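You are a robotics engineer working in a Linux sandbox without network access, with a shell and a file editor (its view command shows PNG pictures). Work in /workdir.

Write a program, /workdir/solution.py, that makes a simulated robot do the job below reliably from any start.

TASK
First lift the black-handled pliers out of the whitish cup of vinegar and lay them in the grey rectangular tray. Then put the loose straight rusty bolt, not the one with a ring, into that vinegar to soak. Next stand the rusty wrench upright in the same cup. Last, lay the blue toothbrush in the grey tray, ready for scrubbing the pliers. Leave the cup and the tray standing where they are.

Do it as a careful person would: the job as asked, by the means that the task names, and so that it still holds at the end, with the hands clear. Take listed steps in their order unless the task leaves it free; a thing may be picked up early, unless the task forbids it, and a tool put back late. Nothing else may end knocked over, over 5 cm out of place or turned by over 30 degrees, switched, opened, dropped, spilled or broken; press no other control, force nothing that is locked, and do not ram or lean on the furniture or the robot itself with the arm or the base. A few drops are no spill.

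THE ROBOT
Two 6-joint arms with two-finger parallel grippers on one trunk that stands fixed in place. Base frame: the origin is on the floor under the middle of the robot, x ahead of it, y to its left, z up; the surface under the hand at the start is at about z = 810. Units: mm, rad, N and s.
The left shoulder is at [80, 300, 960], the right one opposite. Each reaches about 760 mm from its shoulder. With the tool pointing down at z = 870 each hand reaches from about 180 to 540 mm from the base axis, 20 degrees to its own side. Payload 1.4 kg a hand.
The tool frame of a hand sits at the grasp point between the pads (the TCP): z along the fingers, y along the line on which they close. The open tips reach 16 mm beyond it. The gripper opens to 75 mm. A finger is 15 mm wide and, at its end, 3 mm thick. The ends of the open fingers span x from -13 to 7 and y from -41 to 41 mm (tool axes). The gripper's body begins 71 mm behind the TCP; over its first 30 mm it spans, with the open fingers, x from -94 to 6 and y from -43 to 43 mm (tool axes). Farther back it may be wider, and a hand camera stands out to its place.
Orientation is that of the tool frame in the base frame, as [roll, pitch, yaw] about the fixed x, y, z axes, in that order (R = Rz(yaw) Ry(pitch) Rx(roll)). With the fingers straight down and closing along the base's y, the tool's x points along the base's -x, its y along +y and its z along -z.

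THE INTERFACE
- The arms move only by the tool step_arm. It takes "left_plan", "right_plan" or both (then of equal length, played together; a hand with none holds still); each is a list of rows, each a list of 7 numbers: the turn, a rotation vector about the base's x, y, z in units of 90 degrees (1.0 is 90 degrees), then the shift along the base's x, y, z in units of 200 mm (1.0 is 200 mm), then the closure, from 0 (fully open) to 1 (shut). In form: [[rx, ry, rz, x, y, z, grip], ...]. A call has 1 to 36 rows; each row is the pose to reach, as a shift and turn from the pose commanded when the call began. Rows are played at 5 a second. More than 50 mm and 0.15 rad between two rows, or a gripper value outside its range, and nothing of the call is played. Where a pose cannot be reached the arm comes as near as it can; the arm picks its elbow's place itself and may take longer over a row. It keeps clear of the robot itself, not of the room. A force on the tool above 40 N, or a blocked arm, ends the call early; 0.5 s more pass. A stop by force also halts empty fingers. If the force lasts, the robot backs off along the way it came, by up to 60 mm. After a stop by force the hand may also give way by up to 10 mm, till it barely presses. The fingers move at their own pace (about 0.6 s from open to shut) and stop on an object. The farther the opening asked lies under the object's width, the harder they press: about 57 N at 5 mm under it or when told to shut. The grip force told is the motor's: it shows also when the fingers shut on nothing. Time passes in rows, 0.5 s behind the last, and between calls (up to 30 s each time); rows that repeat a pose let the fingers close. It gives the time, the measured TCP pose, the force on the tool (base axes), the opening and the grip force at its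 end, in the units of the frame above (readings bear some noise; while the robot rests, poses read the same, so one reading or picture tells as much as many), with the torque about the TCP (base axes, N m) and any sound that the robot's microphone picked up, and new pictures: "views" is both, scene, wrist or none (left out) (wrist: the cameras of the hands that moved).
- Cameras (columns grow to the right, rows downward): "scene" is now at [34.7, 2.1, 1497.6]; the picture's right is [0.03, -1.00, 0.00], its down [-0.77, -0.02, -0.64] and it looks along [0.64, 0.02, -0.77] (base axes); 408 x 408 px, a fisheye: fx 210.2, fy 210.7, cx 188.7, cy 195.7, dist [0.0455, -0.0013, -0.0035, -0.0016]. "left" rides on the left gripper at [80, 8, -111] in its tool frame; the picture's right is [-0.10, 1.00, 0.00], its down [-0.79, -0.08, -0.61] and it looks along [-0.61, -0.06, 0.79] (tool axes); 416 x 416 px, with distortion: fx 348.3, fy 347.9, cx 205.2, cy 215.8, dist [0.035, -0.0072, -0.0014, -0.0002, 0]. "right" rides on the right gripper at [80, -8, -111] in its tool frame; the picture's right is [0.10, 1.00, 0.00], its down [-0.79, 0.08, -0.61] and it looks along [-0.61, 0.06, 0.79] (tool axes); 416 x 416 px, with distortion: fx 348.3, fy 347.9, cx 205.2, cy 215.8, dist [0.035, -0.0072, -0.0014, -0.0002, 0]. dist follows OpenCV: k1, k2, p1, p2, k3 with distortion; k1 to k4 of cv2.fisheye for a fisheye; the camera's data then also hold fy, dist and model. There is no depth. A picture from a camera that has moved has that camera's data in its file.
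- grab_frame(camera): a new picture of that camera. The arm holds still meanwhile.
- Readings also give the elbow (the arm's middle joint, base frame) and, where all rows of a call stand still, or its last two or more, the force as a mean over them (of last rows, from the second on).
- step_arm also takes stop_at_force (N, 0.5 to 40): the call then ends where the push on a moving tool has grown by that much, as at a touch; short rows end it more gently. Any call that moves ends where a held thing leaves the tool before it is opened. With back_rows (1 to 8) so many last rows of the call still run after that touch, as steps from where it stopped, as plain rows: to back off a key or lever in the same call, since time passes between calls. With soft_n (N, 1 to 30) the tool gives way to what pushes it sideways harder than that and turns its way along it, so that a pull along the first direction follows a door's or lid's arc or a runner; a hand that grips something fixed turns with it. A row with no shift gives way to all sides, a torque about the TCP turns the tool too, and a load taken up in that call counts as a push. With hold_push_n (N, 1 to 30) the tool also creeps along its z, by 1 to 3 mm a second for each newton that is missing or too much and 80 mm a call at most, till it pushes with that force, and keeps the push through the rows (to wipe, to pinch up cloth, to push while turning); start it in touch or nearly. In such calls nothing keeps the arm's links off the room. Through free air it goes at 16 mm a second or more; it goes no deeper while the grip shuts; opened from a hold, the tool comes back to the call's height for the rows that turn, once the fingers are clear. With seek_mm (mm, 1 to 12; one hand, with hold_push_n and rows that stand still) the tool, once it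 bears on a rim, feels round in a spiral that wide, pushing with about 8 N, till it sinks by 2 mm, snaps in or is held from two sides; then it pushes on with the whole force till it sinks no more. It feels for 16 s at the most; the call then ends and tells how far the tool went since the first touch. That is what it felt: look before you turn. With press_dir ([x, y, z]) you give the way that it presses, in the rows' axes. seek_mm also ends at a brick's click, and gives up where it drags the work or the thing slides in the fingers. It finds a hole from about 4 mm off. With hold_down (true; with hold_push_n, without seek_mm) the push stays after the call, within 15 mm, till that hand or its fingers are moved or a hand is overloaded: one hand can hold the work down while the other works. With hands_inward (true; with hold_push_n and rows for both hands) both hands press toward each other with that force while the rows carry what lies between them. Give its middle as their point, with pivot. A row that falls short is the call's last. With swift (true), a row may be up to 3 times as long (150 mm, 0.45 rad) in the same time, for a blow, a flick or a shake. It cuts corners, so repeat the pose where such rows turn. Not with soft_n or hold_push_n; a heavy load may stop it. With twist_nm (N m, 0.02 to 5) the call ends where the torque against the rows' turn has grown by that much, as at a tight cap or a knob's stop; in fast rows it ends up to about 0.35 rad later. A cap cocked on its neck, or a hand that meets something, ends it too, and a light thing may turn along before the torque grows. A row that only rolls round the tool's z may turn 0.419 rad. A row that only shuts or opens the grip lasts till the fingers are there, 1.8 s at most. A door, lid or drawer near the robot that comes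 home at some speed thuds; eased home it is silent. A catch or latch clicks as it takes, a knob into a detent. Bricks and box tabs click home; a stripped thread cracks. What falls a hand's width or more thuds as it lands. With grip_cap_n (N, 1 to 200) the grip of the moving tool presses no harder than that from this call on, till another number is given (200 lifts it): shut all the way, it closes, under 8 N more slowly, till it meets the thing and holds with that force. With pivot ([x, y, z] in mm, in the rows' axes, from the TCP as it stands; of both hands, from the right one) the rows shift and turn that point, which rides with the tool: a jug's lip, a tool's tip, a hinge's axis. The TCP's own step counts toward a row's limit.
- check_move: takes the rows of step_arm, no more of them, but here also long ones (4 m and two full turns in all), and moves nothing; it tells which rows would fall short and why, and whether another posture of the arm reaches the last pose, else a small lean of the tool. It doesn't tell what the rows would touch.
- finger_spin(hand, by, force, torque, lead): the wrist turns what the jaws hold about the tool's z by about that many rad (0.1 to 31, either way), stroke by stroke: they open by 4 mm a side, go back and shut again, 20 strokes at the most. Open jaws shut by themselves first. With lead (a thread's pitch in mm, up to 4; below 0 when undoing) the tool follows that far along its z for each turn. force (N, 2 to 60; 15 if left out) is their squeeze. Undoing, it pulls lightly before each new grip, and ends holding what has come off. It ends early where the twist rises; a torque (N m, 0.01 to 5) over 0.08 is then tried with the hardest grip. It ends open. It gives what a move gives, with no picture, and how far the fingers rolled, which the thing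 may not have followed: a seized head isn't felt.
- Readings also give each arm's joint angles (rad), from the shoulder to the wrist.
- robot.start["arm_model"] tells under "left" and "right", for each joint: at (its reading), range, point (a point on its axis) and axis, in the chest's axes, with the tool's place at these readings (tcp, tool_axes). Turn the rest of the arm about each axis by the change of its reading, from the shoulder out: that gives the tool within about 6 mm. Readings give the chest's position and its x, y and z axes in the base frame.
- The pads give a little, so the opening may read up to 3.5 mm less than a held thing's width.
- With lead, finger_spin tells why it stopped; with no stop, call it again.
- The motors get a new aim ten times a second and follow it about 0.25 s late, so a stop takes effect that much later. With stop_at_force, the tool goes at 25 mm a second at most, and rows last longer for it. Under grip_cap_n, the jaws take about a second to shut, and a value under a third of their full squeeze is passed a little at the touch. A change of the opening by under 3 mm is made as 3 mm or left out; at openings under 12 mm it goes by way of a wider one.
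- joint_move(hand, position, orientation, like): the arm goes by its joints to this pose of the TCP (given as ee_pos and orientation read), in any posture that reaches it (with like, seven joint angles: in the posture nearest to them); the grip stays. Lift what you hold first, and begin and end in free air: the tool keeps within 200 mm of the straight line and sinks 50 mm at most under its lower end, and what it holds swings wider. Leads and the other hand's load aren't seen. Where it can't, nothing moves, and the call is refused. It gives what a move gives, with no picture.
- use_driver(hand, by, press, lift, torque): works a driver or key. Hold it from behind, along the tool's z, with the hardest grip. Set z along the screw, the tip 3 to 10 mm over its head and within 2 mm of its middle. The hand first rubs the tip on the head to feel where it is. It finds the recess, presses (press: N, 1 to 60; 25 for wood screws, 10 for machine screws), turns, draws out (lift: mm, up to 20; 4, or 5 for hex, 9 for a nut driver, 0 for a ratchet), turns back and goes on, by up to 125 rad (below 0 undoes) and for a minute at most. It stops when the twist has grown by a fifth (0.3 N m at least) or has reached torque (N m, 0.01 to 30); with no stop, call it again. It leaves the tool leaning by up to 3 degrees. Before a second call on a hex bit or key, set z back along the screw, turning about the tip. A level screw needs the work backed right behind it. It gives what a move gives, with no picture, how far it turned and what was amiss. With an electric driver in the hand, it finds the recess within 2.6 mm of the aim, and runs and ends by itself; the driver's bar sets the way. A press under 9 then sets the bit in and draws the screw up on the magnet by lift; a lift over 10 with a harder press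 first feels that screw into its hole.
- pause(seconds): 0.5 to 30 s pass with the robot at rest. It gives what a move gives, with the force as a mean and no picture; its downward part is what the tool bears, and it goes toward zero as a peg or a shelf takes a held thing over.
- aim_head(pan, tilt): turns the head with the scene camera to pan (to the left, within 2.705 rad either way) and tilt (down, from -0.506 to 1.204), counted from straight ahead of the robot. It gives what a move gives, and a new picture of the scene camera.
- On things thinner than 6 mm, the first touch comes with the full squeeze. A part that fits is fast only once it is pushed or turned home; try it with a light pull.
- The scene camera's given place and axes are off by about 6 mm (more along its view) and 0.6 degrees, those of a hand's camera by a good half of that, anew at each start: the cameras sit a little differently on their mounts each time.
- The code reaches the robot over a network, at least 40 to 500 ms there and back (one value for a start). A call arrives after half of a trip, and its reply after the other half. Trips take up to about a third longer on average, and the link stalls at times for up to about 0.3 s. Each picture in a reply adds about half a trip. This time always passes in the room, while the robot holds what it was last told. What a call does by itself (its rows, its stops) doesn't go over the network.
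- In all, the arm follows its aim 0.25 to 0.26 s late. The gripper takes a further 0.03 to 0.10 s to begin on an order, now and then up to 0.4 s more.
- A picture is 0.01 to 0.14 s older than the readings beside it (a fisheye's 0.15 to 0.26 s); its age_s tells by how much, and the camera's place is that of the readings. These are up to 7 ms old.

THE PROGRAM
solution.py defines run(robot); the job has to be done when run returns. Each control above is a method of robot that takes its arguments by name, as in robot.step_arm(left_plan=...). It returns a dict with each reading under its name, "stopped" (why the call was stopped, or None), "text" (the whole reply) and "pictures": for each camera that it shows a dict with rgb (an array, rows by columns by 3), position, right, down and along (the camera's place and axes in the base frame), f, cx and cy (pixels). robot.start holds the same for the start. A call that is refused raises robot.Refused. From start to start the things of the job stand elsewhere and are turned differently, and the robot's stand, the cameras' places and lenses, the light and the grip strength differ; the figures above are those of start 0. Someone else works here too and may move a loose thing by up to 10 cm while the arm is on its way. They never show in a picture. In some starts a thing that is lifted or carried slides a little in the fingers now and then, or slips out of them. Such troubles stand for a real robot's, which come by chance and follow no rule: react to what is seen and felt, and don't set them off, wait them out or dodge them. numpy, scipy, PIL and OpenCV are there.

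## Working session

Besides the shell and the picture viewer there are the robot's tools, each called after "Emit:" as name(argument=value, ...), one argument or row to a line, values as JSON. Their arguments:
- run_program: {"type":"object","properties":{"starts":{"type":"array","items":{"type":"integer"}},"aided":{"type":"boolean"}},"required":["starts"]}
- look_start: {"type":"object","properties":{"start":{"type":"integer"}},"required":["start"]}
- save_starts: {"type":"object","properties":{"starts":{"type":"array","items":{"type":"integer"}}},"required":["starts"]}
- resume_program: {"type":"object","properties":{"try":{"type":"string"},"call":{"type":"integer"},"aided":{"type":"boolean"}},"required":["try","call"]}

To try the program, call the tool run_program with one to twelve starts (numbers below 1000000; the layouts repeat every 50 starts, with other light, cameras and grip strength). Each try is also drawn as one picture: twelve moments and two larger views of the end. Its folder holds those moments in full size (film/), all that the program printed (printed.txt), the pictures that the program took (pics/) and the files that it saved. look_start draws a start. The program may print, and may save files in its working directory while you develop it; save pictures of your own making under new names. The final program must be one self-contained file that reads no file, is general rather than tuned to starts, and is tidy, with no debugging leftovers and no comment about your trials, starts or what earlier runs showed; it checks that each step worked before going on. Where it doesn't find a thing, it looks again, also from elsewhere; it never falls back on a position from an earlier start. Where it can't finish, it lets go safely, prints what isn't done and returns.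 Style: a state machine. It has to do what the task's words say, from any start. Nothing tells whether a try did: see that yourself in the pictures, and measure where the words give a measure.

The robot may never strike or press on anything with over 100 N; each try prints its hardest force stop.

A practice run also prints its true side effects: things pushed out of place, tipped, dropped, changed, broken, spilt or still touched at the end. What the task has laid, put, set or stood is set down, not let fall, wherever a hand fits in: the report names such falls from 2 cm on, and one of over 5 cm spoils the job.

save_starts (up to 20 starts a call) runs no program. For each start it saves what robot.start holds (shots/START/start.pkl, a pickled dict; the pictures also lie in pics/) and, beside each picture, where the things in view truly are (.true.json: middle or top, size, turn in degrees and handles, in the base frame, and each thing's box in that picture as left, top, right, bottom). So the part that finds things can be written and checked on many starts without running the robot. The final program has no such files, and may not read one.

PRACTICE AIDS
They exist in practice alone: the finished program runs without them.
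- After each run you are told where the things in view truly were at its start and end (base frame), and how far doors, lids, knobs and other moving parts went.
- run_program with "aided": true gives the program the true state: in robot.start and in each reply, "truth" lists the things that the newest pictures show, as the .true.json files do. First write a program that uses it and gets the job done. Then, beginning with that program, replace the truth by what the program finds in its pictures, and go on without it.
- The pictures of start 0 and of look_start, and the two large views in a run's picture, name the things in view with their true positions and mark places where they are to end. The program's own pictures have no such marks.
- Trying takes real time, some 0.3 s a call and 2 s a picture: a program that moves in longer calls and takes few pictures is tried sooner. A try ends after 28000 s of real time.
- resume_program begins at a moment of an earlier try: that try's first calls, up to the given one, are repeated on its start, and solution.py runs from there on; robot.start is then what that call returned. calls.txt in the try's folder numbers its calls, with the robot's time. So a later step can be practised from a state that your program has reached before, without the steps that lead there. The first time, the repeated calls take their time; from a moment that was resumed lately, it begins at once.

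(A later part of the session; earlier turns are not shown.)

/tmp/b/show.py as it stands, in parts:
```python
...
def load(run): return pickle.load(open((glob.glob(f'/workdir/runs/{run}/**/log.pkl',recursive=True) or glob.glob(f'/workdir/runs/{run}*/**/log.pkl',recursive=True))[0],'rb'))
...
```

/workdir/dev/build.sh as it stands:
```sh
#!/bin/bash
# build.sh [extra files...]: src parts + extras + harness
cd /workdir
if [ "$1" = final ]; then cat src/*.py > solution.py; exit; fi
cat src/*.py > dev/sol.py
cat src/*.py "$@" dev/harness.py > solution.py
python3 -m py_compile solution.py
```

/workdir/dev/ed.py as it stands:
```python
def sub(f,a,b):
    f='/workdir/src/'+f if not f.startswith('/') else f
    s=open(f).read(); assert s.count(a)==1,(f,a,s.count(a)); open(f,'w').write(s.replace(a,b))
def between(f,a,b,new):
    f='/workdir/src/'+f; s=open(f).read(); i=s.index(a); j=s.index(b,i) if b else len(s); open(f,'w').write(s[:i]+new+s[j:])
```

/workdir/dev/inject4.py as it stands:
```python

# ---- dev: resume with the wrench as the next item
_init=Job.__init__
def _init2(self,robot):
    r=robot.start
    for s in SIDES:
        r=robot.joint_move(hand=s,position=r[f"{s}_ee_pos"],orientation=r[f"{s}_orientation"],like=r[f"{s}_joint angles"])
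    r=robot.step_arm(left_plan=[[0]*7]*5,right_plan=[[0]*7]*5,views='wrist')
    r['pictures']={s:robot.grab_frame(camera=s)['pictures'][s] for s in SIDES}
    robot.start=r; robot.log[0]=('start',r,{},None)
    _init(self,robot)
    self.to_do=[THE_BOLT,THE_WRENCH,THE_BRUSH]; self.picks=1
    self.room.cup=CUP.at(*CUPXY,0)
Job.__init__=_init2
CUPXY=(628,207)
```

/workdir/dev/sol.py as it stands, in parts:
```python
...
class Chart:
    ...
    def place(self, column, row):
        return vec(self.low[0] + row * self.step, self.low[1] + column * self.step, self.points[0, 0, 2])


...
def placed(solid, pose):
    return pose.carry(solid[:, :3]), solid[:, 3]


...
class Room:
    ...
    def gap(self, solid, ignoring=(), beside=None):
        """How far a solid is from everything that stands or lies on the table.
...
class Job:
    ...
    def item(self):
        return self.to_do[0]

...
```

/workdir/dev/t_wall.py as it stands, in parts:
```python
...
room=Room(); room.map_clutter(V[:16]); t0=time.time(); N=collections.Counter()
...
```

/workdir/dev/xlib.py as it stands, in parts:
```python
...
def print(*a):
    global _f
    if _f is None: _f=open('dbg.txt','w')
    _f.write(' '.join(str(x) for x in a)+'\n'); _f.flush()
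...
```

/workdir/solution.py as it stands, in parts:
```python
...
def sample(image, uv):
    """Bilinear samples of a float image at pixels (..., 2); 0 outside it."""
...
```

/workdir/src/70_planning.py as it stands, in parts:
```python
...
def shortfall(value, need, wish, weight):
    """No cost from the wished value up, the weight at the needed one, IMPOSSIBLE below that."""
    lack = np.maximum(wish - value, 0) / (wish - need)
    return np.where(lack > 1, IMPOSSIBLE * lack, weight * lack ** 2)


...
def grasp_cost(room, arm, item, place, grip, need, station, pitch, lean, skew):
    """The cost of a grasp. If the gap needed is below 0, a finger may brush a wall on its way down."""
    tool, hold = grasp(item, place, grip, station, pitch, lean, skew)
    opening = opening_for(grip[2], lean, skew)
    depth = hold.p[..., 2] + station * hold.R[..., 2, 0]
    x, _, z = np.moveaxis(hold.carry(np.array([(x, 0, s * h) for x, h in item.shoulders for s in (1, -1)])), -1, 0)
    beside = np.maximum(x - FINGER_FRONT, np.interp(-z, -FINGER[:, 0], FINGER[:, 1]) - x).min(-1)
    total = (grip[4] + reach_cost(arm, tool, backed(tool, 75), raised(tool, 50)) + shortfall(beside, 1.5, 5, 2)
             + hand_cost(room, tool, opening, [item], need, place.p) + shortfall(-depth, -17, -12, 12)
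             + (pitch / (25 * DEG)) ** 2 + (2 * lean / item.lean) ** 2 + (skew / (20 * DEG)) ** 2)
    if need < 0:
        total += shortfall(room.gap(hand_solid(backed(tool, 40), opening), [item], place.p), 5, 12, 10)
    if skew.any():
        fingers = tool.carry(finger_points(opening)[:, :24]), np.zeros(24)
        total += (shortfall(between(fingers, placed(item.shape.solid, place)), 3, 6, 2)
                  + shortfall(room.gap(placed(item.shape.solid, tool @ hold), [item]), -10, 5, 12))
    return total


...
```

Emit:
resume_program(
  try="034_start2009",
  call=198,
  aided=true,
)

```text
start 2009: the program ran to its end; ended at 905 s after 164 calls; force stops 0; side effects: none; picture: runs/035_start2009/film.png
truly, at the start (base frame, mm): long-nose pliers middle [641.0, 201.0, 889.0], turned -155.0 degrees; soaking tray middle [660.0, 76.0, 832.0], turned 1.0 degrees; coach bolt middle [615.0, -43.0, 822.0], turned 27.0 degrees; fish print cup middle [630.0, 207.0, 877.0], turned -90.0 degrees; old wrench middle [391.0, 234.0, 814.0], turned 178.0 degrees; soak cup top [630.0, 207.0, 814.0], turned -90.0 degrees; blue toothbrush middle [548.0, -186.0, 818.0], turned -82.0 degrees; pliers handle middle [632.0, 225.0, 893.0], turned to -0.0 degrees (shut 0.0, open 42.0)
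truly, at the end (base frame, mm): long-nose pliers middle [655.0, 83.0, 819.0], turned -179.0 degrees; soaking tray middle [672.0, 94.0, 832.0], turned -3.0 degrees; fish print cup middle [627.0, 207.0, 877.0], turned -89.0 degrees; old wrench middle [594.0, 198.0, 899.0], turned 1.0 degrees; blue toothbrush middle [660.0, 82.0, 833.0], turned -166.0 degrees; green toothbrush middle [640.0, -500.0, 818.0], turned -70.0 degrees
truly, parts that move: pliers handle turns from 0 (shut) to 42 (open) degrees: -0 at the start, -0 to -0 on the way, 0 at the end
Done: the bolt into the cup.
Trouble in PICK: the left arm stopped in row 5 (left hand): the held thing left the tool; the commanded pose is now the measured one.
Done: the wrench into the cup.
Done: the toothbrush into the tray.
```

```bash
cd /workdir; cat runs/035_start2009/dbg.txt | cut -c1-170 | head -120; cat dev/verify.py
```

```text
SWEEP bolt call 6 pic 0 t=512
   mismatch 0.89
   cpu 9
SURVEY bolt call 40 pic 16 t=576
   #0 lying CUP 0.72 [621.1 195.  810. ] yaw 3 next [0.22, 0.19]
   #1 lying TRAY 0.71 [651.2  65.  810. ] yaw -0 next [0.41, 0.39]
   #2 lying BOLT 0.84 [546.7  -5.2 818.4] yaw 3 next [0.65, 0.59]
   #3 lying WRENCH 0.73 [386.5 228.8 814. ] yaw 174 next [0.51, 0.42]
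   #4 lying WRENCH_ON_EDGE 0.62 [380.7 214.1 822.5] yaw -180 next [0.45, 0.44]
   #5 lying BRUSH 0.81 [ 536. -195.  816.] yaw -83 next [0.76, 0.38]
   cpu 12
CHOOSE bolt call 40 pic 16 t=576
PICK bolt call 40 pic 16 t=576
   grasp 1 IntoCup None
   grasp 1 OntoTable None
   grasp 2 OntoTable ('right', 0, array([-9.2, 31.7, -0. , 32. ]))
   #6 again BOLT 0.79 [543.9  -4.9 818.4] yaw 4 moved [-2.8  0.3  0. ] 0.3
   settle [-0.6 -2.   0.7] -> [-1.1 -0.3 -1.9] 4
   closed to 9.1
CARRY bolt call 51 pic 17 t=617
   settle [-0.7 -0.6  0.9] -> [-0.7 -0.6  0.9] 0
INSPECT bolt call 52 pic 17 t=622
   #7 held BOLT 0.84 [413.8 101.9 872.5] yaw -22 slid [-5.3 -0.5 -0.9] pitch 0 chg 5
LOWER bolt call 54 pic 18 t=628
   settle [-1.  -1.   3.5] -> [-0.2 -0.1  2.7] 2
RELEASE bolt call 57 pic 18 t=633
SEEK bolt call 60 pic 18 t=639
   #8 lying BOLT 0.95 [414.5  99.9 818.4] yaw -25 next [0.75, 0.41]
CHOOSE bolt call 63 pic 19 t=649
PICK bolt call 63 pic 19 t=649
   grasp 1 IntoCup ('left', 0, array([23. ,  4.3, -1.4,  0. ]))
   #9 again BOLT 0.93 [415.2 103.2 818.4] yaw -24 moved [0.7 3.3 0. ] 0.2
   settle [-0.4  2.1 -0.9] -> [-1.5  2.1 -0.5] 4
   closed to 8.4
CARRY bolt call 74 pic 20 t=670
   settle [-2.2  0.9 -1.3] -> [-2.2  0.9 -1.3] 0
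INSPECT bolt call 75 pic 20 t=676
   #10 held BOLT 0.80 [ 628.7  195.8 1002.5] yaw -8 slid [ 0.8  0.5 -0.1] pitch -1 chg 1
   #11 again CUP 0.77 [621.7 194.  810. ] yaw 7 moved [ 0.6 -1.   0. ] 3.7
   #12 lying CUP 0.80 [621.7 194.  810. ] yaw -1 next [0.26, 0.21]
   #13 shifted CUP 0.78 [621.7 194.  810. ] yaw -1 
LOWER bolt call 78 pic 21 t=685
   settle [-1.   0.1 -0.4] -> [-1.   0.1 -0.4] 0
RELEASE bolt call 80 pic 21 t=689
SEEK bolt call 83 pic 21 t=695
   #14 incup BOLT 0.66 [634.  196.  850.1] yaw -3 tilt 23
CHOOSE bolt call 90 pic 23 t=722
CHOOSE wrench call 90 pic 23 t=722
PICK wrench call 90 pic 23 t=722
   grasp 1 IntoCup ('left', 1, array([-53.6,   2. ,  -0.4,   0. ]))
   #15 again WRENCH 0.87 [387.4 226.9 814. ] yaw 177 moved [ 1. -2.  0.] 3.1
   settle [-0.4 -0.3 -1.1] -> [-0.4 -0.3 -1.1] 0
   closed to 12.9
   STOP 97 stopped in row 5 (left hand): the held thing left the tool; the commanded pose is now the measured one
   TROUBLE the left arm stopped in row 5 (left hand): the held thing left the tool; the commanded pose is now the measured one
RECOVER wrench call 98 pic 24 t=744
SEEK wrench call 100 pic 24 t=747
   #16 lying WRENCH 0.87 [381.8 230.  814. ] yaw 179 next [0.31, 0.29]
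   #17 lying WRENCH_ON_EDGE 0.49 [378.1 231.7 822.5] yaw -7 next [0.39, 0.36]
CHOOSE wrench call 104 pic 25 t=756
PICK wrench call 104 pic 25 t=756
   grasp 1 IntoCup ('left', 1, array([-52.5,  -0.5,  -0.8,   0. ]))
   #18 again WRENCH 0.86 [383.9 228.1 814. ] yaw 178 moved [ 2.1 -1.9  0. ] -0.3
   settle [-0.7  1.5  1.2] -> [ 0.   0.3 -0.9] 2
   closed to 12.9
CARRY wrench call 113 pic 26 t=771
   settle [ 0.4  0.5 -0.8] -> [ 0.4  0.5 -0.8] 0
INSPECT wrench call 114 pic 26 t=778
   #19 held WRENCH 0.67 [ 596.1  189.3 1049.6] yaw 16 slid [-0.3  1.2  7.8] pitch -5 chg 15
   #20 again CUP 0.72 [625.  197.9 810. ] yaw 8 moved [3.2 3.3 0. ] 4.5
   #21 lying CUP 0.75 [625.  197.8 810. ] yaw 8 next [0.17, 0.16]
   #22 shifted CUP 0.72 [625.  197.8 810. ] yaw 8 
CARRY wrench call 116 pic 27 t=786
   settle [-0.2  1.6 -0. ] -> [-0.2  1.6 -0. ] 0
INSPECT wrench call 117 pic 27 t=788
   #23 held WRENCH 0.70 [ 590.6  192.8 1051.4] yaw 12 slid [-1.6  1.6  0.9] pitch 0 chg 3
   #24 again CUP 0.75 [625.1 198.1 810. ] yaw 8 moved [0.1 2.4 0. ] 4.7
   #25 lying CUP 0.77 [625.  198.1 810. ] yaw 6 next [0.24, 0.17]
   #26 shifted CUP 0.75 [625.  198.1 810. ] yaw 6 
LOWER wrench call 118 pic 28 t=788
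   settle [ 1.6 -0.6 15.7] -> [ 0.2 -0.7 -0.8] 2
RELEASE wrench call 123 pic 28 t=797
SEEK wrench call 126 pic 28 t=804
   #27 incup WRENCH 0.59 [594.7 187.3 889.6] yaw 156 tilt 11
CHOOSE wrench call 133 pic 30 t=835
CHOOSE toothbrush call 133 pic 30 t=835
PICK toothbrush call 133 pic 30 t=835
   grasp 1 IntoTray ('right', 1, array([-16.9,  43.7,   2.5,   0. ]))
   #28 again BRUSH 0.76 [ 537.5 -185.8  816. ] yaw -83 moved [1.5 9.3 0. ] 0.7
   settle [-1.1 -3.  -2.3] -> [-0.1  0.2 -1.2] 2
   closed to 11.8
CARRY toothbrush call 142 pic 31 t=853
   settle [ 3.  -1.8  3.9] -> [ 0.1 -3.2 -2.6] 4
INSPECT toothbrush call 147 pic 31 t=863
   #29 held BRUSH 0.52 [627.7  50.1 904.2] yaw -158 slid [ 4.4 -0.5 -7.1] pitch 0 chg 9
   #30 again TRAY 0.47 [665.4  84.9 810. ] yaw -6 moved [14.2 19.9  0. ] -6.1
   #31 lying TRAY 0.43 [665.6  84.  810. ] yaw 175 next [0.28, 0.23]
   #32 shifted TRAY 0.40 [665.6  84.  810. ] yaw 175 
CARRY toothbrush call 149 pic 32 t=869
   settle [ 0.8 -0.9  4.8] -> [-0.7 -2.  -4.1] 4
INSPECT toothbrush call 154 pic 32 t=876
   #33 held BRUSH 0.74 [644.7  60.7 912.4] yaw -166 slid [ 1.6 -2.3 -3.3] pitch -1 chg 5
   #34 again TRAY 0.48 [665.6  84.8 810. ] yaw -6 moved [-3.   4.5  0. ] 0.3
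   #35 lying TRAY 0.45 [665.7  84.6 810. ] yaw 174 next [0.35, 0.28]
   #36 shifted TRAY 0.43 [665.7  84.6 810. ] yaw 174 
LOWER toothbrush call 155 pic 33 t=876
   settle [ 0.3 -1.   8.8] -> [-1.  -1.7 -0.1] 1
RELEASE toothbrush call 158 pic 33 t=882
SEEK toothbrush call 161 pic 33 t=887
   #37 lying BRUSH 0.83 [657.2  67.8 816. ] yaw -164 next [0.83, 0.43]
   #38 again TRAY 0.92 [665.4  84.5 810. ] yaw -4 moved [-2.7  2.5  0. ] 2.1
   #39 lying TRAY 0.84 [665.4  84.4 810. ] yaw 176 next [0.55, 0.47]
   #40 shifted TRAY 0.93 [665.4  84.4 810. ] yaw 176 
CHOOSE toothbrush call 164 pic 34 t=897
FINISH  call 164 pic 34 t=897
# verify.py RUN:cupx,cupy,trayx,trayy ... -> /tmp/s.png : last steep views into the cup and last view of the tray
import sys,glob,json,cv2,numpy as np
rows=[]
for a in sys.argv[1:]:
    run,xy=a.split(':'); cx,cy,tx,ty=map(float,xy.split(','))
    P=[]
    for f in sorted(glob.glob(f'/workdir/runs/{run}/pics/*.json')):
        if 'scene' in f or 'true' in f: continue
        P.append((f[:-5]+'.png',json.load(open(f))))
    def crops(c,mm,steep):
        out=[]
        for f,j in P:
            d=np.array(c)-j['position']; l=np.array([d@j['right'],d@j['down'],d@j['along']])
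            if l[2]<50: continue
            u=l[:2]/l[2]*j['f']+[j['cx'],j['cy']]
            if 90<u[0]<330 and 40<u[1]<230 and -d[2]/np.linalg.norm(d)>steep and np.linalg.norm(d)<480:
                S=220; s=S/2/(mm*j['f']/l[2]); im=cv2.warpAffine(cv2.imread(f),np.array([[s,0,S/2-s*u[0]],[0,s,S/2-s*u[1]]]),(S,S),flags=cv2.INTER_CUBIC)
                cv2.putText(im,run.split('_')[1]+' '+f.split('/')[-1][:-4],(2,11),0,.4,(0,0,255),1); out.append(im)
        return out
    c=crops((cx,cy,910),70,0.8)[-4:]; t=crops((tx,ty,825),150,0.6)[-1:]
    z=[np.zeros((220,220,3),np.uint8)]
    rows.append(np.hstack(z*(4-len(c))+c+(t or z)))
cv2.imwrite('/tmp/s.png',np.vstack(rows))
```

View /workdir/runs/035_start2009/film.png

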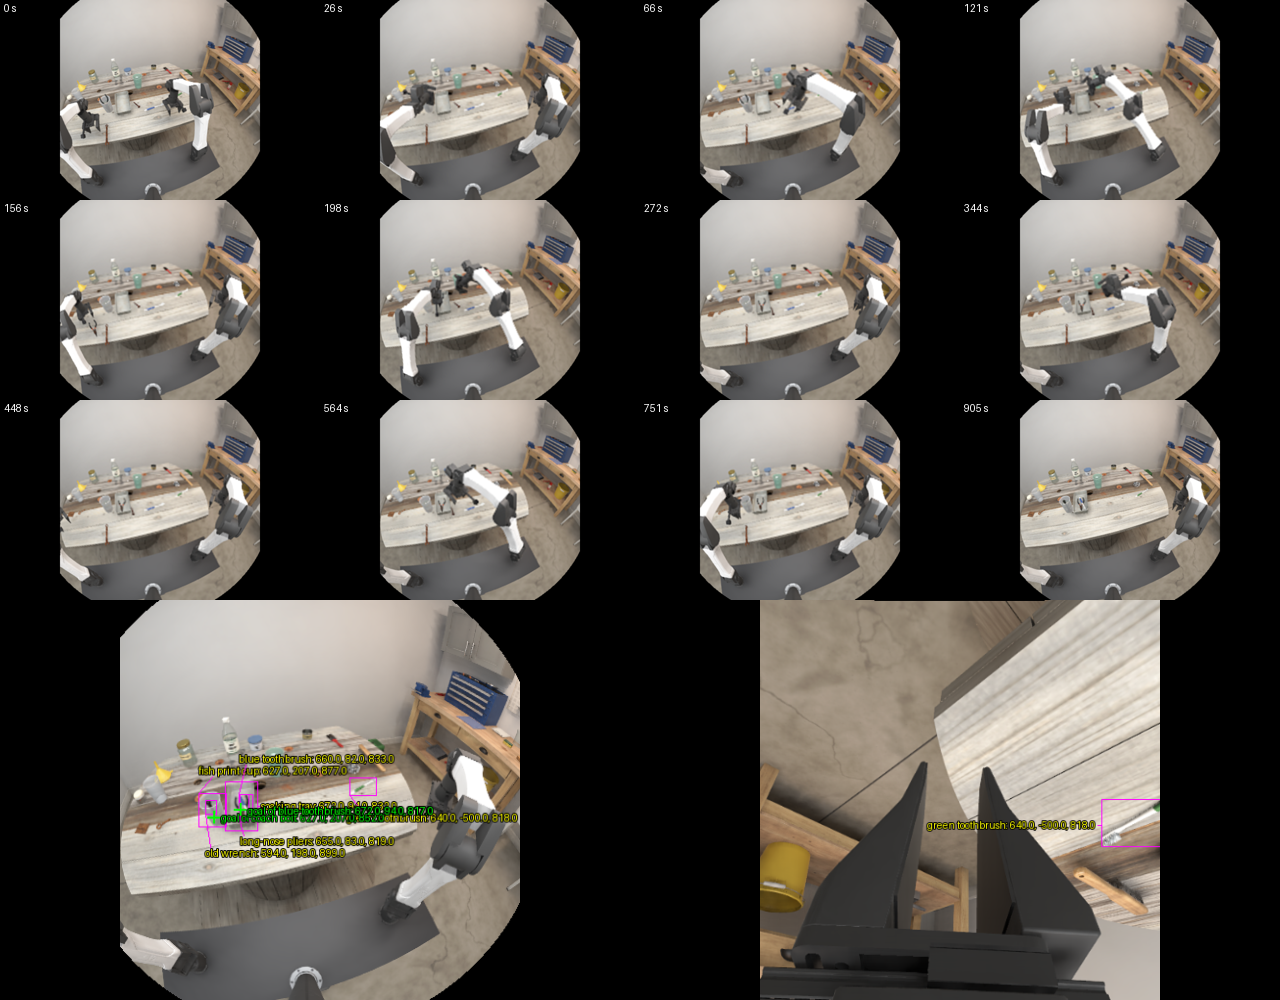

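```bash
cd /workdir/dev; cat > /tmp/tt.py <<'E'
import pickle,sys,numpy as np
log=pickle.load(open('/workdir/runs/035_start2009/log.pkl','rb'))
last={}
for i,(tag,res,k,st) in enumerate(log):
    for x in res.get('truth') or []:
        if x['name'] in('soaking tray','coach bolt','fish print cup'):
            m=np.array(x.get('middle'))
            if x['name'] not in last or np.abs(m-last[x['name']]).max()>1.5:
                print(i,tag,x['name'],m,x.get('turn',x.get('turned'))); last[x['name']]=m
for i in range(40,54):
    tag,res,k,st=log[i]
    print(i,tag,np.round(res['right_ee_pos']),np.round(res['right_opening'],1),np.round(res['right_contact_force']))
E
python3 /tmp/tt.py; ls /workdir/runs/035_start2009/pics | grep png | tail -22
```

```text
0 start soaking tray None None
0 start coach bolt None None
0 start fish print cup None None
268_right.png
271_right.png
273_right.png
275_right.png
279_right.png
291_left.png
301_left.png
303_left.png
317_right.png
327_left.png
330_right.png
333_left.png
345_left.png
347_left.png
357_right.png
359_right.png
372_left.png
376_right.png
378_right.png
392_left.png
398_left.png
408_left.pngTraceback (most recent call last):
  File "/tmp/tt.py", line 8, in <module>
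    if x['name'] not in last or np.abs(m-last[x['name']]).max()>1.5:
                                       ~^~~~~~~~~~~~~~~~
TypeError: unsupported operand type(s) for -: 'NoneType' and 'NoneType'
```

```bash
cd /workdir/dev; cat > /tmp/tt.py <<'E'
import pickle,sys,numpy as np
log=pickle.load(open('/workdir/runs/035_start2009/log.pkl','rb'))
print([x for x in log[0][1]['truth'] if x['name']=='soaking tray'])
last={}
for i,(tag,res,k,st) in enumerate(log):
    for x in res.get('truth') or []:
        if x['name'] in('soaking tray','coach bolt','fish print cup'):
            key=[k for k in x if 'middle' in k][0]
            m=np.array(x[key])
            if x['name'] not in last or np.abs(m-last[x['name']]).max()>1.5:
                print(i,tag,x['name'],m,[v for k,v in x.items() if 'turn' in k]); last[x['name']]=m
for i in range(40,54):
    tag,res,k,st=log[i]
    print(i,tag,np.round(res['right_ee_pos']),np.round(res['right_opening'],1),np.round(res['right_contact_force']))
E
python3 /tmp/tt.py; python3 - <<'E'
import cv2,numpy as np
P='/workdir/runs/035_start2009/pics/'
cv2.imwrite('/tmp/s.png',np.hstack([cv2.imread(P+n+'.png') for n in('279_right','291_left','301_left')]))
E
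```

```text
[{'name': 'soaking tray', 'centre': [660.0, 76.0, 832.0], 'size': [240.0, 130.0, 45.0], 'yaw': 0.0, 'tilt': 0, 'foot_top_z': [810.0, 855.0]}]Traceback (most recent call last):
  File "/tmp/tt.py", line 8, in <module>
    key=[k for k in x if 'middle' in k][0]
        ~~~~~~~~~~~~~~~~~~~~~~~~~~~~~~~^^^
IndexError: list index out of range
```

View /tmp/s.png

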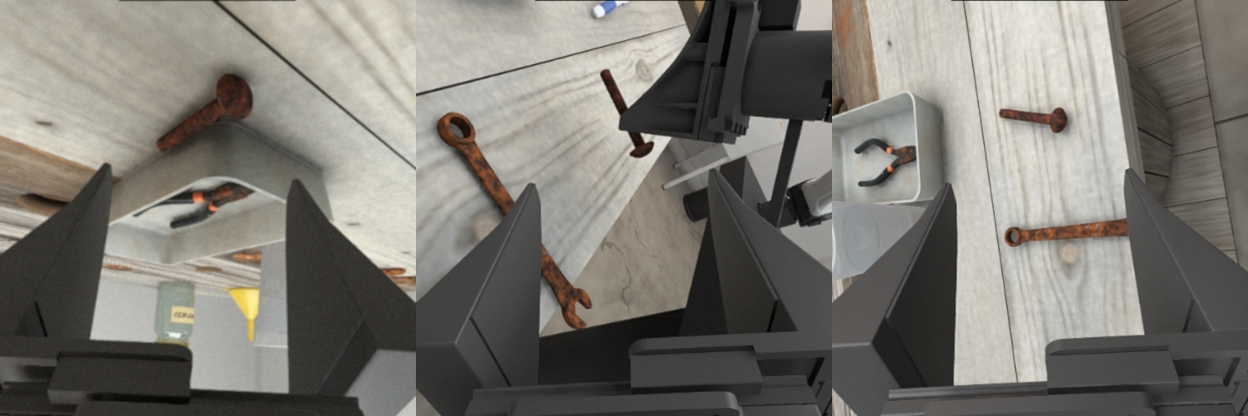

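```bash
cd /workdir/dev; sed -i "s/if 'middle' in k/if 'centre' in k/; s/if 'turn' in k/if 'yaw' in k/" /tmp/tt.py; python3 /tmp/tt.py | tail -n +2
```

```text
0 start soaking tray [660.  76. 832.] [0.0]
0 start coach bolt [555.   4. 822.] [4.0]
0 start fish print cup [630. 207. 877.] [-90.0]
48 pick coach bolt [556.  -1. 822.] [4.0]
49 pick soaking tray [675.  97. 832.] [-6.0]
49 pick coach bolt [553.   7. 822.] [34.0]
50 pick coach bolt [552.   6. 868.] [34.0]
51 carry coach bolt [417. 106. 872.] [-24.0]
54 lower coach bolt [418. 106. 822.] [-24.0]
56 lower coach bolt [419. 108. 822.] [-24.0]
58 release coach bolt [421. 112. 822.] [-24.0]
72 pick coach bolt [424. 120. 822.] [-24.0]
73 pick coach bolt [421. 112. 869.] [-24.0]
74 carry coach bolt [ 632.  207. 1007.] [-6.0]
78 lower coach bolt [634. 207. 969.] [-6.0]
79 lower coach bolt [634. 207. 931.] [-6.0]
80 release coach bolt [633. 208. 929.] [-6.0]
81 release coach bolt [638. 208. 852.] [-5.0]
121 lower coach bolt [628. 202. 847.] [-39.0]
122 lower coach bolt [624. 204. 847.] [-39.0]
122 lower fish print cup [627. 207. 877.] [-89.0]
156 lower soaking tray [672.  94. 832.] [-4.0]
40 pick [505. -12. 910.] 74.9 [-9. -7. -1.]Traceback (most recent call last):
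  File "/tmp/tt.py", line 14, in <module>
    print(i,tag,np.round(res['right_ee_pos']),np.round(res['right_opening'],1),np.round(res['right_contact_force']))
                         ~~~^^^^^^^^^^^^^^^^
KeyError: 'right_ee_pos'
```

```bash
cd /workdir/dev; cat t_wall.py; OMP_NUM_THREADS=1 python3 - <<'E'
from ed import *
sub('70_planning.py',"shortfall(room.gap(placed(item.shape.solid, tool @ hold), [item]), -10, 5, 12))","shortfall(room.gap(placed(item.shape.solid, tool @ hold), [item], place.p), need - 13, 5, 12))")
E
./build.sh dev/inject4.py; (OMP_NUM_THREADS=1 timeout 500 python3 t_wall.py 1 > /tmp/w1.txt 2>&1 &  OMP_NUM_THREADS=1 timeout 500 python3 t_wall.py 2 > /tmp/w2.txt 2>&1; wait); tail -8 /tmp/w1.txt /tmp/w2.txt
```

```text
from off import *
import collections
run='032_start92'; rig,V,T=replay(run,upto=97); arms=list(rig.arms.values()); rng=np.random.default_rng(int(sys.argv[1]))
LAY=[((630,207),(660,76,1)),((630,24),(673,-275,-86)),((462,60),(540,-182,-90)),((611,160),(674,-170,-80)),((580,70),(615,-144,-118)),((580,211),(619,6,-116)),((522,60),(541,-168,42)),((665,110),(642,-77,173)),((484,110),(505,-205,-97))]
room=Room(); room.map_clutter(V[:16]); t0=time.time(); N=collections.Counter()
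while time.time()-t0<400:
    cup,tray=LAY[rng.integers(len(LAY))]; room.cup=CUP.at(*cup,0); room.tray=TRAY.at(tray[0],tray[1],tray[2]*DEG); item=ITEMS[rng.choice([1,1,1,2,3,0])]; room.places={}
    yaw=rng.uniform(-3.14,3.14) if rng.random()<.4 else room.tray.yaw+math.pi/2*rng.integers(4)+rng.normal(0,.08)
    p=item.shape.at(rng.uniform(320,640),rng.uniform(-450,400),yaw); g=room.gap(placed(item.shape.solid,p))
    if not -.5<g<2 or room.floor_under(p.p)>TABLE or outside_cup(room.cup,p.p)<0: continue
    room.places[item]=p; l=item.lean; s=55*DEG; way=OntoTable(room,item)
    for n,lim in enumerate(((l,),(l,s),(2.5*l,s),(max(2.5*l,20*DEG),s,-8))):
        if q:=plan_grasp(room,arms,item,way,*lim): break
    N[item.name[:4],n if q else -1]+=1
    if q and n==3 and N[item.name[:4],3]<4:
        t=grasp(item,p,q[1],*q[2])[0]; print(item.name,q[2]/[1,DEG,DEG,DEG],'gap %.1f'%room.gap(hand_solid(t,opening_for(q[1][2],*q[2][2:])),[item],p.p))
    if not q and N[item.name[:4],-1]<4: print('none',item.name,p.p[:2],round(p.yaw/DEG),cup,tray)
print(sorted(N.items()))tail: option used in invalid context -- 8
```

```bash
for f in /tmp/w1.txt /tmp/w2.txt; do tail -n 6 $f; done
```

```text
wrench [-45.9 -29.3   0.2  55. ] gap -3.0
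wrench [-54.    1.8  17.7   1.3] gap -3.1
none bolt [ 569.1 -245.2] 90 (484, 110) (505, -205, -97)
pliers [ 34.  -17.7  21.4  -4.4] gap -7.4
wrench [ 39.7 -30.   12.4 -27.7] gap -0.4
[(('bolt', -1), 18), (('bolt', 0), 196), (('bolt', 1), 27), (('bolt', 2), 20), (('bolt', 3), 50), (('plie', -1), 24), (('plie', 0), 107), (('plie', 1), 17), (('plie', 2), 4), (('plie', 3), 14), (('toot', -1), 2), (('toot', 0), 133), (('toot', 1), 13), (('toot', 2), 1), (('toot', 3), 11), (('wren', -1), 5), (('wren', 0), 132), (('wren', 1), 16), (('wren', 2), 8), (('wren', 3), 9)]
none wrench [ 571.6 -257.9] -97 (484, 110) (505, -205, -97)
pliers [ 23.7 -18.4  19.7  33.2] gap -2.3
none wrench [584.9 163.8] -21 (580, 211) (619, 6, -116)
none toothbrush [ 575.5 -274.9] -88 (484, 110) (505, -205, -97)
none wrench [635.1 -83.7] -53 (522, 60) (541, -168, 42)
[(('bolt', -1), 10), (('bolt', 0), 219), (('bolt', 1), 29), (('bolt', 2), 19), (('bolt', 3), 51), (('plie', -1), 26), (('plie', 0), 93), (('plie', 1), 7), (('plie', 2), 2), (('plie', 3), 13), (('toot', -1), 6), (('toot', 0), 151), (('toot', 1), 8), (('toot', 2), 2), (('toot', 3), 11), (('wren', -1), 3), (('wren', 0), 129), (('wren', 1), 25), (('wren', 2), 3), (('wren', 3), 10)]
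```

Emit:
resume_program(
  try="034_start2009",
  call=198,
  aided=true,
)

```text
start 2009: the program ran to its end; ended at 843 s after 135 calls; force stops 0; side effects: none; picture: runs/036_start2009/film.png
truly, at the start (base frame, mm): long-nose pliers middle [641.0, 201.0, 889.0], turned -155.0 degrees; soaking tray middle [660.0, 76.0, 832.0], turned 1.0 degrees; coach bolt middle [615.0, -43.0, 822.0], turned 27.0 degrees; fish print cup middle [630.0, 207.0, 877.0], turned -90.0 degrees; old wrench middle [391.0, 234.0, 814.0], turned 178.0 degrees; soak cup top [630.0, 207.0, 814.0], turned -90.0 degrees; blue toothbrush middle [548.0, -186.0, 818.0], turned -82.0 degrees; pliers handle middle [632.0, 225.0, 893.0], turned to -0.0 degrees (shut 0.0, open 42.0)
truly, at the end (base frame, mm): long-nose pliers middle [645.0, 75.0, 819.0], turned 177.0 degrees; soaking tray middle [661.0, 76.0, 832.0], turned 0.0 degrees; fish print cup middle [632.0, 209.0, 877.0], turned -86.0 degrees; old wrench middle [653.0, 228.0, 897.0], turned -139.0 degrees; soak cup top [632.0, 209.0, 814.0], turned -86.0 degrees; blue toothbrush middle [640.0, 64.0, 832.0], turned -157.0 degrees; green toothbrush middle [640.0, -500.0, 818.0], turned -70.0 degrees
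truly, parts that move: pliers handle turns from 0 (shut) to 42 (open) degrees: -0 at the start, -0 to -0 on the way, 0 at the end
Trouble in CARRY: the right arm stopped in row 6 (right hand): the held thing left the tool; the commanded pose is now the measured one.
Done: the bolt into the cup.
Done: the wrench into the cup.
Done: the toothbrush into the tray.
```

```bash
cd /workdir/dev; grep -E "grasp|STOP|closed" ../runs/036_start2009/dbg.txt | cut -c1-150; sed -i 's/035_start/036_start/' /tmp/tt.py; python3 /tmp/tt.py 2>/dev/null| tail -n +2; awk 'length>120' ../src/*.py; python3 verify.py 036_start2009:632,209,661,76 034_start541:0,0,0,0 >/dev/null 2>&1; ls ../runs/034_start541; grep -h "" ../runs/034_start{541,742,1337,3026}/printed.txt
```

```text
   grasp 1 IntoCup None
   grasp 1 OntoTable None
   grasp 2 OntoTable None
   grasp 2 OntoTable ('right', 0, array([-17.4,  19.5,  20.3,  -6.5]))
   closed to 8.7
   STOP 47 stopped in row 6 (right hand): the held thing left the tool; the commanded pose is now the measured one
   grasp 1 IntoCup ('left', 0, array([24. ,  7.6, -4.2,  0. ]))
   closed to 8.7
   grasp 1 IntoCup ('left', 1, array([-54. ,   4. ,   0.3,   0. ]))
   closed to 12.9
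   grasp 1 IntoTray ('right', 1, array([-9.4, 41.7,  2.6,  0. ]))
   closed to 11.4
0 start soaking tray [660.  76. 832.] [0.0]
0 start fish print cup [630. 207. 877.] [-90.0]
1 joint_move coach bolt [555.   4. 822.] [4.0]
45 pick coach bolt [557.   1. 823.] [-2.0]
46 pick coach bolt [546.  -8. 888.] [-3.0]
47 carry coach bolt [443.  64. 822.] [9.0]
63 pick coach bolt [441.  72. 822.] [9.0]
64 pick coach bolt [440.  68. 863.] [9.0]
65 carry coach bolt [ 632.  209. 1006.] [-5.0]
66 carry coach bolt [ 635.  208. 1007.] [-5.0]
70 lower coach bolt [634. 208. 968.] [-5.0]
71 lower coach bolt [634. 208. 931.] [-5.0]
72 release coach bolt [631. 208. 927.] [-5.0]
73 release coach bolt [635. 202. 852.] [-22.0]
105 release fish print cup [632. 209. 877.] [-86.0]
40 pick [505. -15. 915.] 74.9 [-4. -2.  0.]
calls.txt
film
film.png
pics
printed.txt
solution.py
Done: the pliers into the tray.
Done: the bolt into the cup.
Trouble in PICK: the left arm stopped in row 6 (left hand): the held thing left the tool; the commanded pose is now the measured one.
Done: the wrench into the cup.
Done: the toothbrush into the tray.
Done: the pliers into the tray.
Trouble in PICK: the fingers closed to 0 mm on the bolt.
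Done: the bolt into the cup.
Done: the wrench into the cup.
Done: the toothbrush into the tray.
Done: the pliers into the tray.
Done: the bolt into the cup.
Done: the wrench into the cup.
Trouble in PICK: the right arm stopped in row 5 (right hand): the held thing left the tool; the commanded pose is now the measured one.
Done: the toothbrush into the tray.
Done: the pliers into the tray.
Done: the bolt into the cup.
Done: the wrench into the cup.
Done: the toothbrush into the tray.
```

```bash
cd /workdir; dev/build.sh final; cp solution.py dev/final_v3.py; python3 -m py_compile solution.py && wc -l solution.py; grep -nE "open\(|pickle|truth|dbg|import " solution.py; python3 -c "
import random; r=random.SystemRandom(); L=r.sample(range(50),20); print([50*r.randrange(100,19000)+l for l in L]); print(L)"
```

```text
1960 solution.py
9:import itertools
10:import math
11:from contextlib import suppress
12:from dataclasses import dataclass
13:from enum import Enum, auto
15:import cv2
16:import numpy as np
17:from scipy.ndimage import maximum_filter
18:from scipy.optimize import least_squares
19:from scipy.spatial.distance import cdist
20:from scipy.spatial.transform import Rotation
[152969, 94414, 920803, 586672, 612321, 79117, 761066, 190658, 44000, 232449, 911160, 871906, 44929, 814641, 123205, 842989, 606931, 413109, 849663, 409265]
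[19, 14, 3, 22, 21, 17, 16, 8, 0, 49, 10, 6, 29, 41, 5, 39, 31, 9, 13, 15]
```

Emit:
run_program(
  starts=[152969,94414,920803,586672,612321],
  aided=false,
)

```text
start 152969: the program ran to its end; ended at 427 s after 158 calls; force stops 0; side effects: none; picture: runs/037_start152969/film.png
truly, at the start (base frame, mm): long-nose pliers middle [522.0, 54.0, 889.0], turned -155.0 degrees; soaking tray middle [496.0, -207.0, 832.0], turned 81.0 degrees; coach bolt middle [349.0, -66.0, 822.0], turned -55.0 degrees; fish print cup middle [511.0, 60.0, 877.0], turned -90.0 degrees; old wrench middle [343.0, 227.0, 813.0], turned 2.0 degrees; blue toothbrush middle [356.0, -413.0, 818.0], turned 110.0 degrees; eye bolt middle [551.0, 350.0, 814.0], turned -60.0 degrees; pliers handle middle [513.0, 78.0, 893.0], turned to -0.0 degrees (shut 0.0, open 42.0); hinge middle [564.0, 476.0, 813.0], turned -15.0 degrees; plain cup middle [731.0, 400.0, 877.0], turned -90.0 degrees; rinse cup middle [741.0, -250.0, 877.0], turned -60.0 degrees; green toothbrush middle [590.0, -600.0, 818.0], turned -70.0 degrees
truly, at the end (base frame, mm): long-nose pliers middle [523.0, -230.0, 819.0], turned -94.0 degrees; soaking tray middle [497.0, -207.0, 832.0], turned 81.0 degrees; fish print cup middle [515.0, 59.0, 877.0], turned -91.0 degrees; old wrench middle [548.0, 53.0, 899.0], turned -8.0 degrees; blue toothbrush middle [474.0, -213.0, 822.0], turned 90.0 degrees; hinge middle [564.0, 476.0, 813.0], turned -15.0 degrees; green toothbrush middle [590.0, -600.0, 818.0], turned -70.0 degrees; eye bolt middle [551.0, 350.0, 814.0], turned -60.0 degrees; pliers handle middle [498.0, -223.0, 819.0], turned to -0.0 degrees (shut 0.0, open 42.0)
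truly, parts that move: pliers handle turns from 0 (shut) to 42 (open) degrees: -0 at the start, -0 to -0 on the way, -0 at the end; dial turns from 0 (shut) to 355 (open) degrees: 0 at the start, 0 to 0 on the way, 0 at the end
Done: the pliers into the tray.
Done: the bolt into the cup.
Done: the wrench into the cup.
Done: the toothbrush into the tray.

start 94414: the program ran to its end; ended at 444 s after 170 calls; force stops 0; side effects: none; picture: runs/037_start94414/film.png
truly, at the start (base frame, mm): long-nose pliers middle [591.0, 209.0, 889.0], turned -155.0 degrees; soaking tray middle [574.0, -37.0, 832.0], turned 129.0 degrees; coach bolt middle [379.0, 14.0, 822.0], turned 113.0 degrees; fish print cup middle [580.0, 215.0, 877.0], turned -90.0 degrees; old wrench middle [474.0, 371.0, 814.0], turned -60.0 degrees; soak cup top [580.0, 215.0, 814.0], turned -90.0 degrees; blue toothbrush middle [504.0, -284.0, 818.0], turned 37.0 degrees; pliers handle middle [582.0, 233.0, 893.0], turned to -0.0 degrees (shut 0.0, open 42.0); green toothbrush middle [590.0, -500.0, 818.0], turned -70.0 degrees; eye bolt middle [620.0, 505.0, 814.0], turned -60.0 degrees
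truly, at the end (base frame, mm): long-nose pliers middle [563.0, -18.0, 819.0], turned 123.0 degrees; soaking tray middle [572.0, -38.0, 832.0], turned 130.0 degrees; fish print cup middle [577.0, 215.0, 877.0], turned -90.0 degrees; old wrench middle [547.0, 217.0, 898.0], turned -19.0 degrees; soak cup top [577.0, 215.0, 814.0], turned -90.0 degrees; blue toothbrush middle [544.0, -39.0, 822.0], turned -61.0 degrees; green toothbrush middle [590.0, -500.0, 818.0], turned -70.0 degrees; eye bolt middle [620.0, 505.0, 814.0], turned -60.0 degrees; hinge middle [633.0, 631.0, 813.0], turned -15.0 degrees
truly, parts that move: pliers handle turns from 0 (shut) to 42 (open) degrees: -0 at the start, -0 to -0 on the way, -0 at the end
Done: the pliers into the tray.
Done: the bolt into the cup.
Done: the wrench into the cup.
Done: the toothbrush into the tray.

start 920803: the program ran to its end; ended at 623 s after 231 calls; force stops 0; side effects: none; picture: runs/037_start920803/film.png
truly, at the start (base frame, mm): long-nose pliers middle [591.0, 117.0, 889.0], turned -155.0 degrees; soaking tray middle [601.0, -127.0, 832.0], turned 85.0 degrees; coach bolt middle [313.0, -120.0, 822.0], turned 38.0 degrees; fish print cup middle [580.0, 123.0, 877.0], turned -90.0 degrees; old wrench middle [522.0, 286.0, 814.0], turned -22.0 degrees; blue toothbrush middle [408.0, -252.0, 818.0], turned 3.0 degrees; pliers handle middle [582.0, 141.0, 893.0], turned to -0.0 degrees (shut 0.0, open 42.0); eye bolt middle [620.0, 413.0, 814.0], turned -60.0 degrees; green toothbrush middle [590.0, -500.0, 818.0], turned -70.0 degrees; dry leaf scrap middle [727.0, 275.0, 811.0], turned -90.0 degrees; rinse cup middle [810.0, -187.0, 877.0], turned -60.0 degrees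; plain cup middle [800.0, 463.0, 877.0], turned -90.0 degrees
truly, at the end (base frame, mm): long-nose pliers middle [633.0, -150.0, 819.0], turned -94.0 degrees; soaking tray middle [600.0, -127.0, 832.0], turned 84.0 degrees; fish print cup middle [581.0, 124.0, 877.0], turned -90.0 degrees; old wrench middle [596.0, 152.0, 899.0], turned 92.0 degrees; soak cup top [581.0, 124.0, 814.0], turned -90.0 degrees; blue toothbrush middle [583.0, -129.0, 822.0], turned 97.0 degrees; green toothbrush middle [590.0, -500.0, 818.0], turned -70.0 degrees; eye bolt middle [620.0, 413.0, 814.0], turned -60.0 degrees; hinge middle [633.0, 539.0, 813.0], turned -15.0 degrees
truly, parts that move: pliers handle turns from 0 (shut) to 42 (open) degrees: -0 at the start, -0 to -0 on the way, -0 at the end; dial turns from 0 (shut) to 355 (open) degrees: 0 at the start, 0 to 0 on the way, 0 at the end
Done: the pliers into the tray.
Trouble in CARRY: the left arm stopped in row 4 (left hand): the held thing left the tool; the commanded pose is now the measured one.
Done: the bolt into the cup.
Trouble in PICK: the left arm stopped in row 5 (left hand): the held thing left the tool; the commanded pose is now the measured one.
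Done: the wrench into the cup.
Done: the toothbrush into the tray.

start 586672: the program ran to its end; ended at 477 s after 163 calls; force stops 0; side effects: none; picture: runs/037_start586672/film.png
truly, at the start (base frame, mm): long-nose pliers middle [495.0, 104.0, 889.0], turned -155.0 degrees; soaking tray middle [505.0, -205.0, 832.0], turned -97.0 degrees; coach bolt middle [335.0, -102.0, 822.0], turned 156.0 degrees; fish print cup middle [484.0, 110.0, 877.0], turned -90.0 degrees; old wrench middle [348.0, 73.0, 814.0], turned -65.0 degrees; blue toothbrush middle [386.0, -317.0, 818.0], turned -97.0 degrees; eye bolt middle [524.0, 400.0, 814.0], turned -60.0 degrees; pliers handle middle [486.0, 128.0, 893.0], turned to -0.0 degrees (shut 0.0, open 42.0); hinge middle [537.0, 526.0, 813.0], turned -15.0 degrees; green toothbrush middle [590.0, -550.0, 818.0], turned -70.0 degrees; rinse cup middle [714.0, -200.0, 877.0], turned -60.0 degrees
truly, at the end (base frame, mm): long-nose pliers middle [534.0, -225.0, 819.0], turned -92.0 degrees; soaking tray middle [505.0, -205.0, 832.0], turned -97.0 degrees; fish print cup middle [484.0, 111.0, 877.0], turned -90.0 degrees; old wrench middle [517.0, 106.0, 899.0], turned -17.0 degrees; blue toothbrush middle [483.0, -213.0, 822.0], turned 95.0 degrees; hinge middle [537.0, 526.0, 813.0], turned -15.0 degrees; eye bolt middle [524.0, 400.0, 814.0], turned -60.0 degrees; green toothbrush middle [590.0, -550.0, 818.0], turned -70.0 degrees; pliers handle middle [508.0, -219.0, 819.0], turned to -0.0 degrees (shut 0.0, open 42.0)
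truly, parts that move: pliers handle turns from 0 (shut) to 42 (open) degrees: -0 at the start, -0 to -0 on the way, -0 at the end; dial turns from 0 (shut) to 355 (open) degrees: 0 at the start, 0 to 0 on the way, 0 at the end
Done: the pliers into the tray.
Done: the bolt into the cup.
Done: the wrench into the cup.
Done: the toothbrush into the tray.

start 612321: the program ran to its end; ended at 603 s after 199 calls; force stops 1, the hardest at 40 N; side effects: none; picture: runs/037_start612321/film.png
truly, at the start (base frame, mm): long-nose pliers middle [591.0, 66.0, 889.0], turned -155.0 degrees; soaking tray middle [615.0, -204.0, 832.0], turned 86.0 degrees; coach bolt middle [452.0, -129.0, 822.0], turned 163.0 degrees; fish print cup middle [580.0, 72.0, 877.0], turned -90.0 degrees; old wrench middle [425.0, 94.0, 814.0], turned -52.0 degrees; blue toothbrush middle [454.0, -439.0, 818.0], turned -86.0 degrees; pliers handle middle [582.0, 90.0, 893.0], turned to -0.0 degrees (shut 0.0, open 42.0); green toothbrush middle [590.0, -550.0, 818.0], turned -70.0 degrees; rinse cup middle [810.0, -238.0, 877.0], turned -60.0 degrees; plain cup middle [800.0, 412.0, 877.0], turned -90.0 degrees
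truly, at the end (base frame, mm): long-nose pliers middle [645.0, -220.0, 819.0], turned -93.0 degrees; soaking tray middle [613.0, -204.0, 832.0], turned 85.0 degrees; fish print cup middle [584.0, 71.0, 877.0], turned -96.0 degrees; old wrench middle [614.0, 57.0, 899.0], turned -35.0 degrees; blue toothbrush middle [594.0, -211.0, 822.0], turned 96.0 degrees; green toothbrush middle [590.0, -550.0, 818.0], turned -70.0 degrees; hinge middle [633.0, 488.0, 813.0], turned -15.0 degrees; eye bolt middle [620.0, 362.0, 814.0], turned -60.0 degrees
truly, parts that move: pliers handle turns from 0 (shut) to 42 (open) degrees: -0 at the start, -0 to -0 on the way, -0 at the end
Done: the pliers into the tray.
Trouble in PICK: the fingers closed to 0 mm on the bolt.
Done: the bolt into the cup.
Done: the wrench into the cup.
Done: the toothbrush into the tray.
```

```bash
cd /workdir; python3 dev/verify.py 037_start152969:515,59,497,-207 037_start94414:577,215,572,-38 037_start920803:581,124,600,-127 037_start586672:484,111,505,-205 037_start612321:584,71,613,-204; grep -n -i "stop" runs/037_start612321/calls.txt | head
```

```text
(no output)
```

View /tmp/s.png

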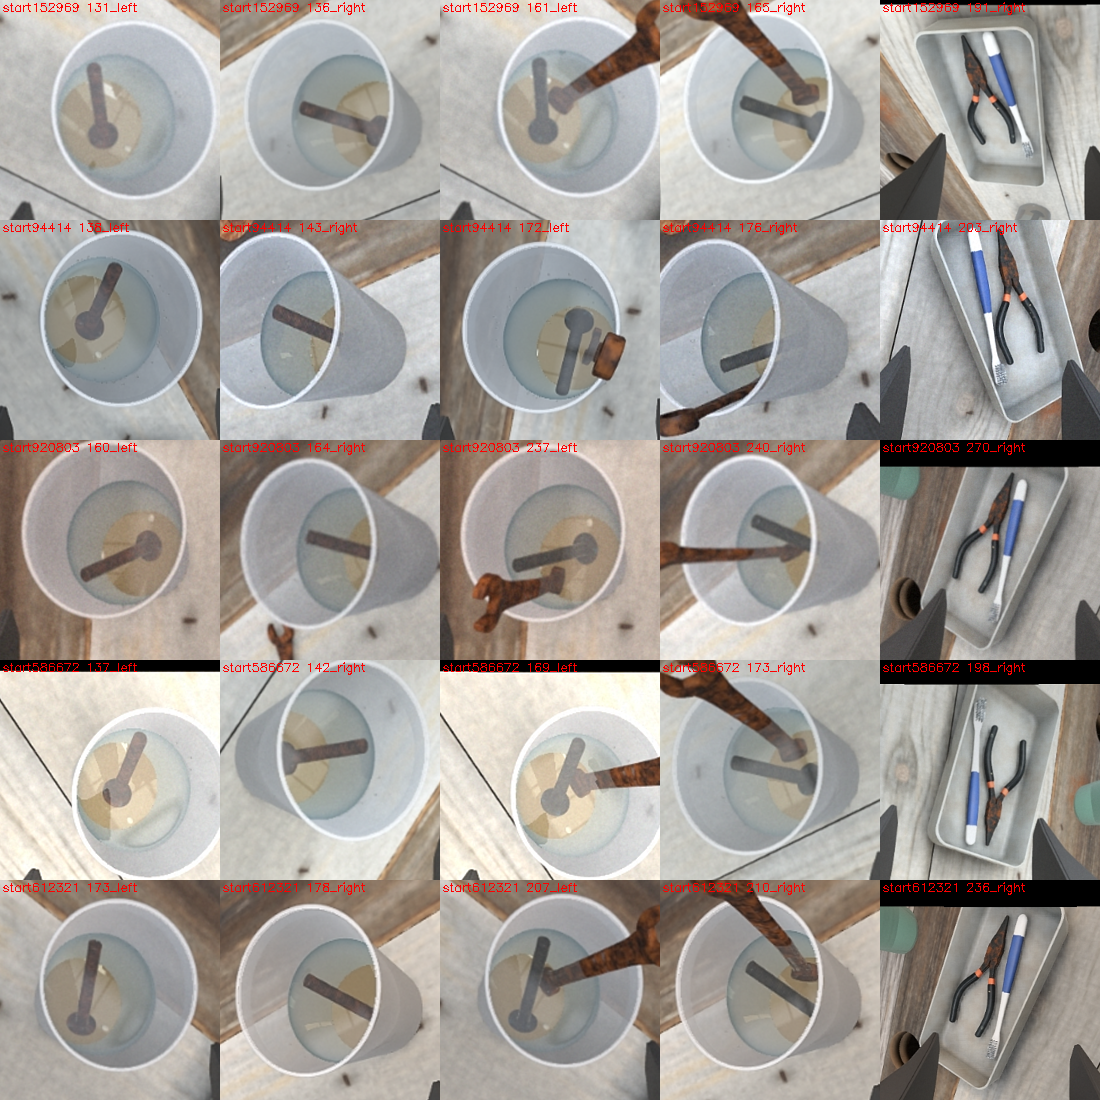

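```bash
cd /workdir/runs/037_start612321; ls pics | grep png | tr '\n' ' '; echo; sed -n 1,3p calls.txt; awk '$1>=112 && $1<=150' calls.txt | cut -c1-100 | tr '\n' ';'
```

```text
000_left.png 000_right.png 000_scene.png 008_left.png 011_left.png 013_left.png 016_left.png 018_left.png 021_left.png 023_left.png 026_left.png 030_right.png 033_right.png 035_right.png 038_right.png 040_right.png 043_right.png 045_right.png 048_right.png 055_right.png 056_left.png 073_left.png 077_right.png 088_left.png 101_right.png 104_right.png 114_left.png 125_left.png 130_right.png 145_left.png 150_right.png 159_left.png 162_left.png 173_left.png 178_right.png 182_left.png 195_right.png 207_left.png 210_right.png 214_right.png 225_left.png 236_right.png 
1 3.1 s step_arm
2 6.0 s step_arm
3 9.2 s step_arm
112 331.0 s step_arm;113 336.3 s step_arm;114 341.1 s step_arm;115 345.7 s step_arm;116 346.1 s grab_frame;117 352.9 s step_arm;118 354.9 s step_arm;119 359.4 s step_arm;120 359.8 s grab_frame;121 362.1 s step_arm;122 364.6 s step_arm;123 366.6 s step_arm;124 368.9 s step_arm;125 371.1 s step_arm;126 377.8 s step_arm;127 382.8 s step_arm;128 383.2 s grab_frame;129 385.4 s step_arm;130 386.7 s step_arm;131 387.1 s grab_frame;132 389.7 s step_arm;133 391.9 s step_arm;134 393.2 s step_arm;135 394.6 s step_arm;136 395.6 s step_arm;137 397.6 s step_arm;138 401.0 s step_arm;139 407.0 s step_arm;140 412.2 s step_arm;141 412.6 s grab_frame;142 420.3 s step_arm;143 422.1 s step_arm;144 430.3 s step_arm;145 430.7 s grab_frame;146 440.1 s step_arm;147 446.4 s step_arm;148 446.7 s grab_frame;149 448.8 s step_arm;150 451.3 s step_arm;
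```

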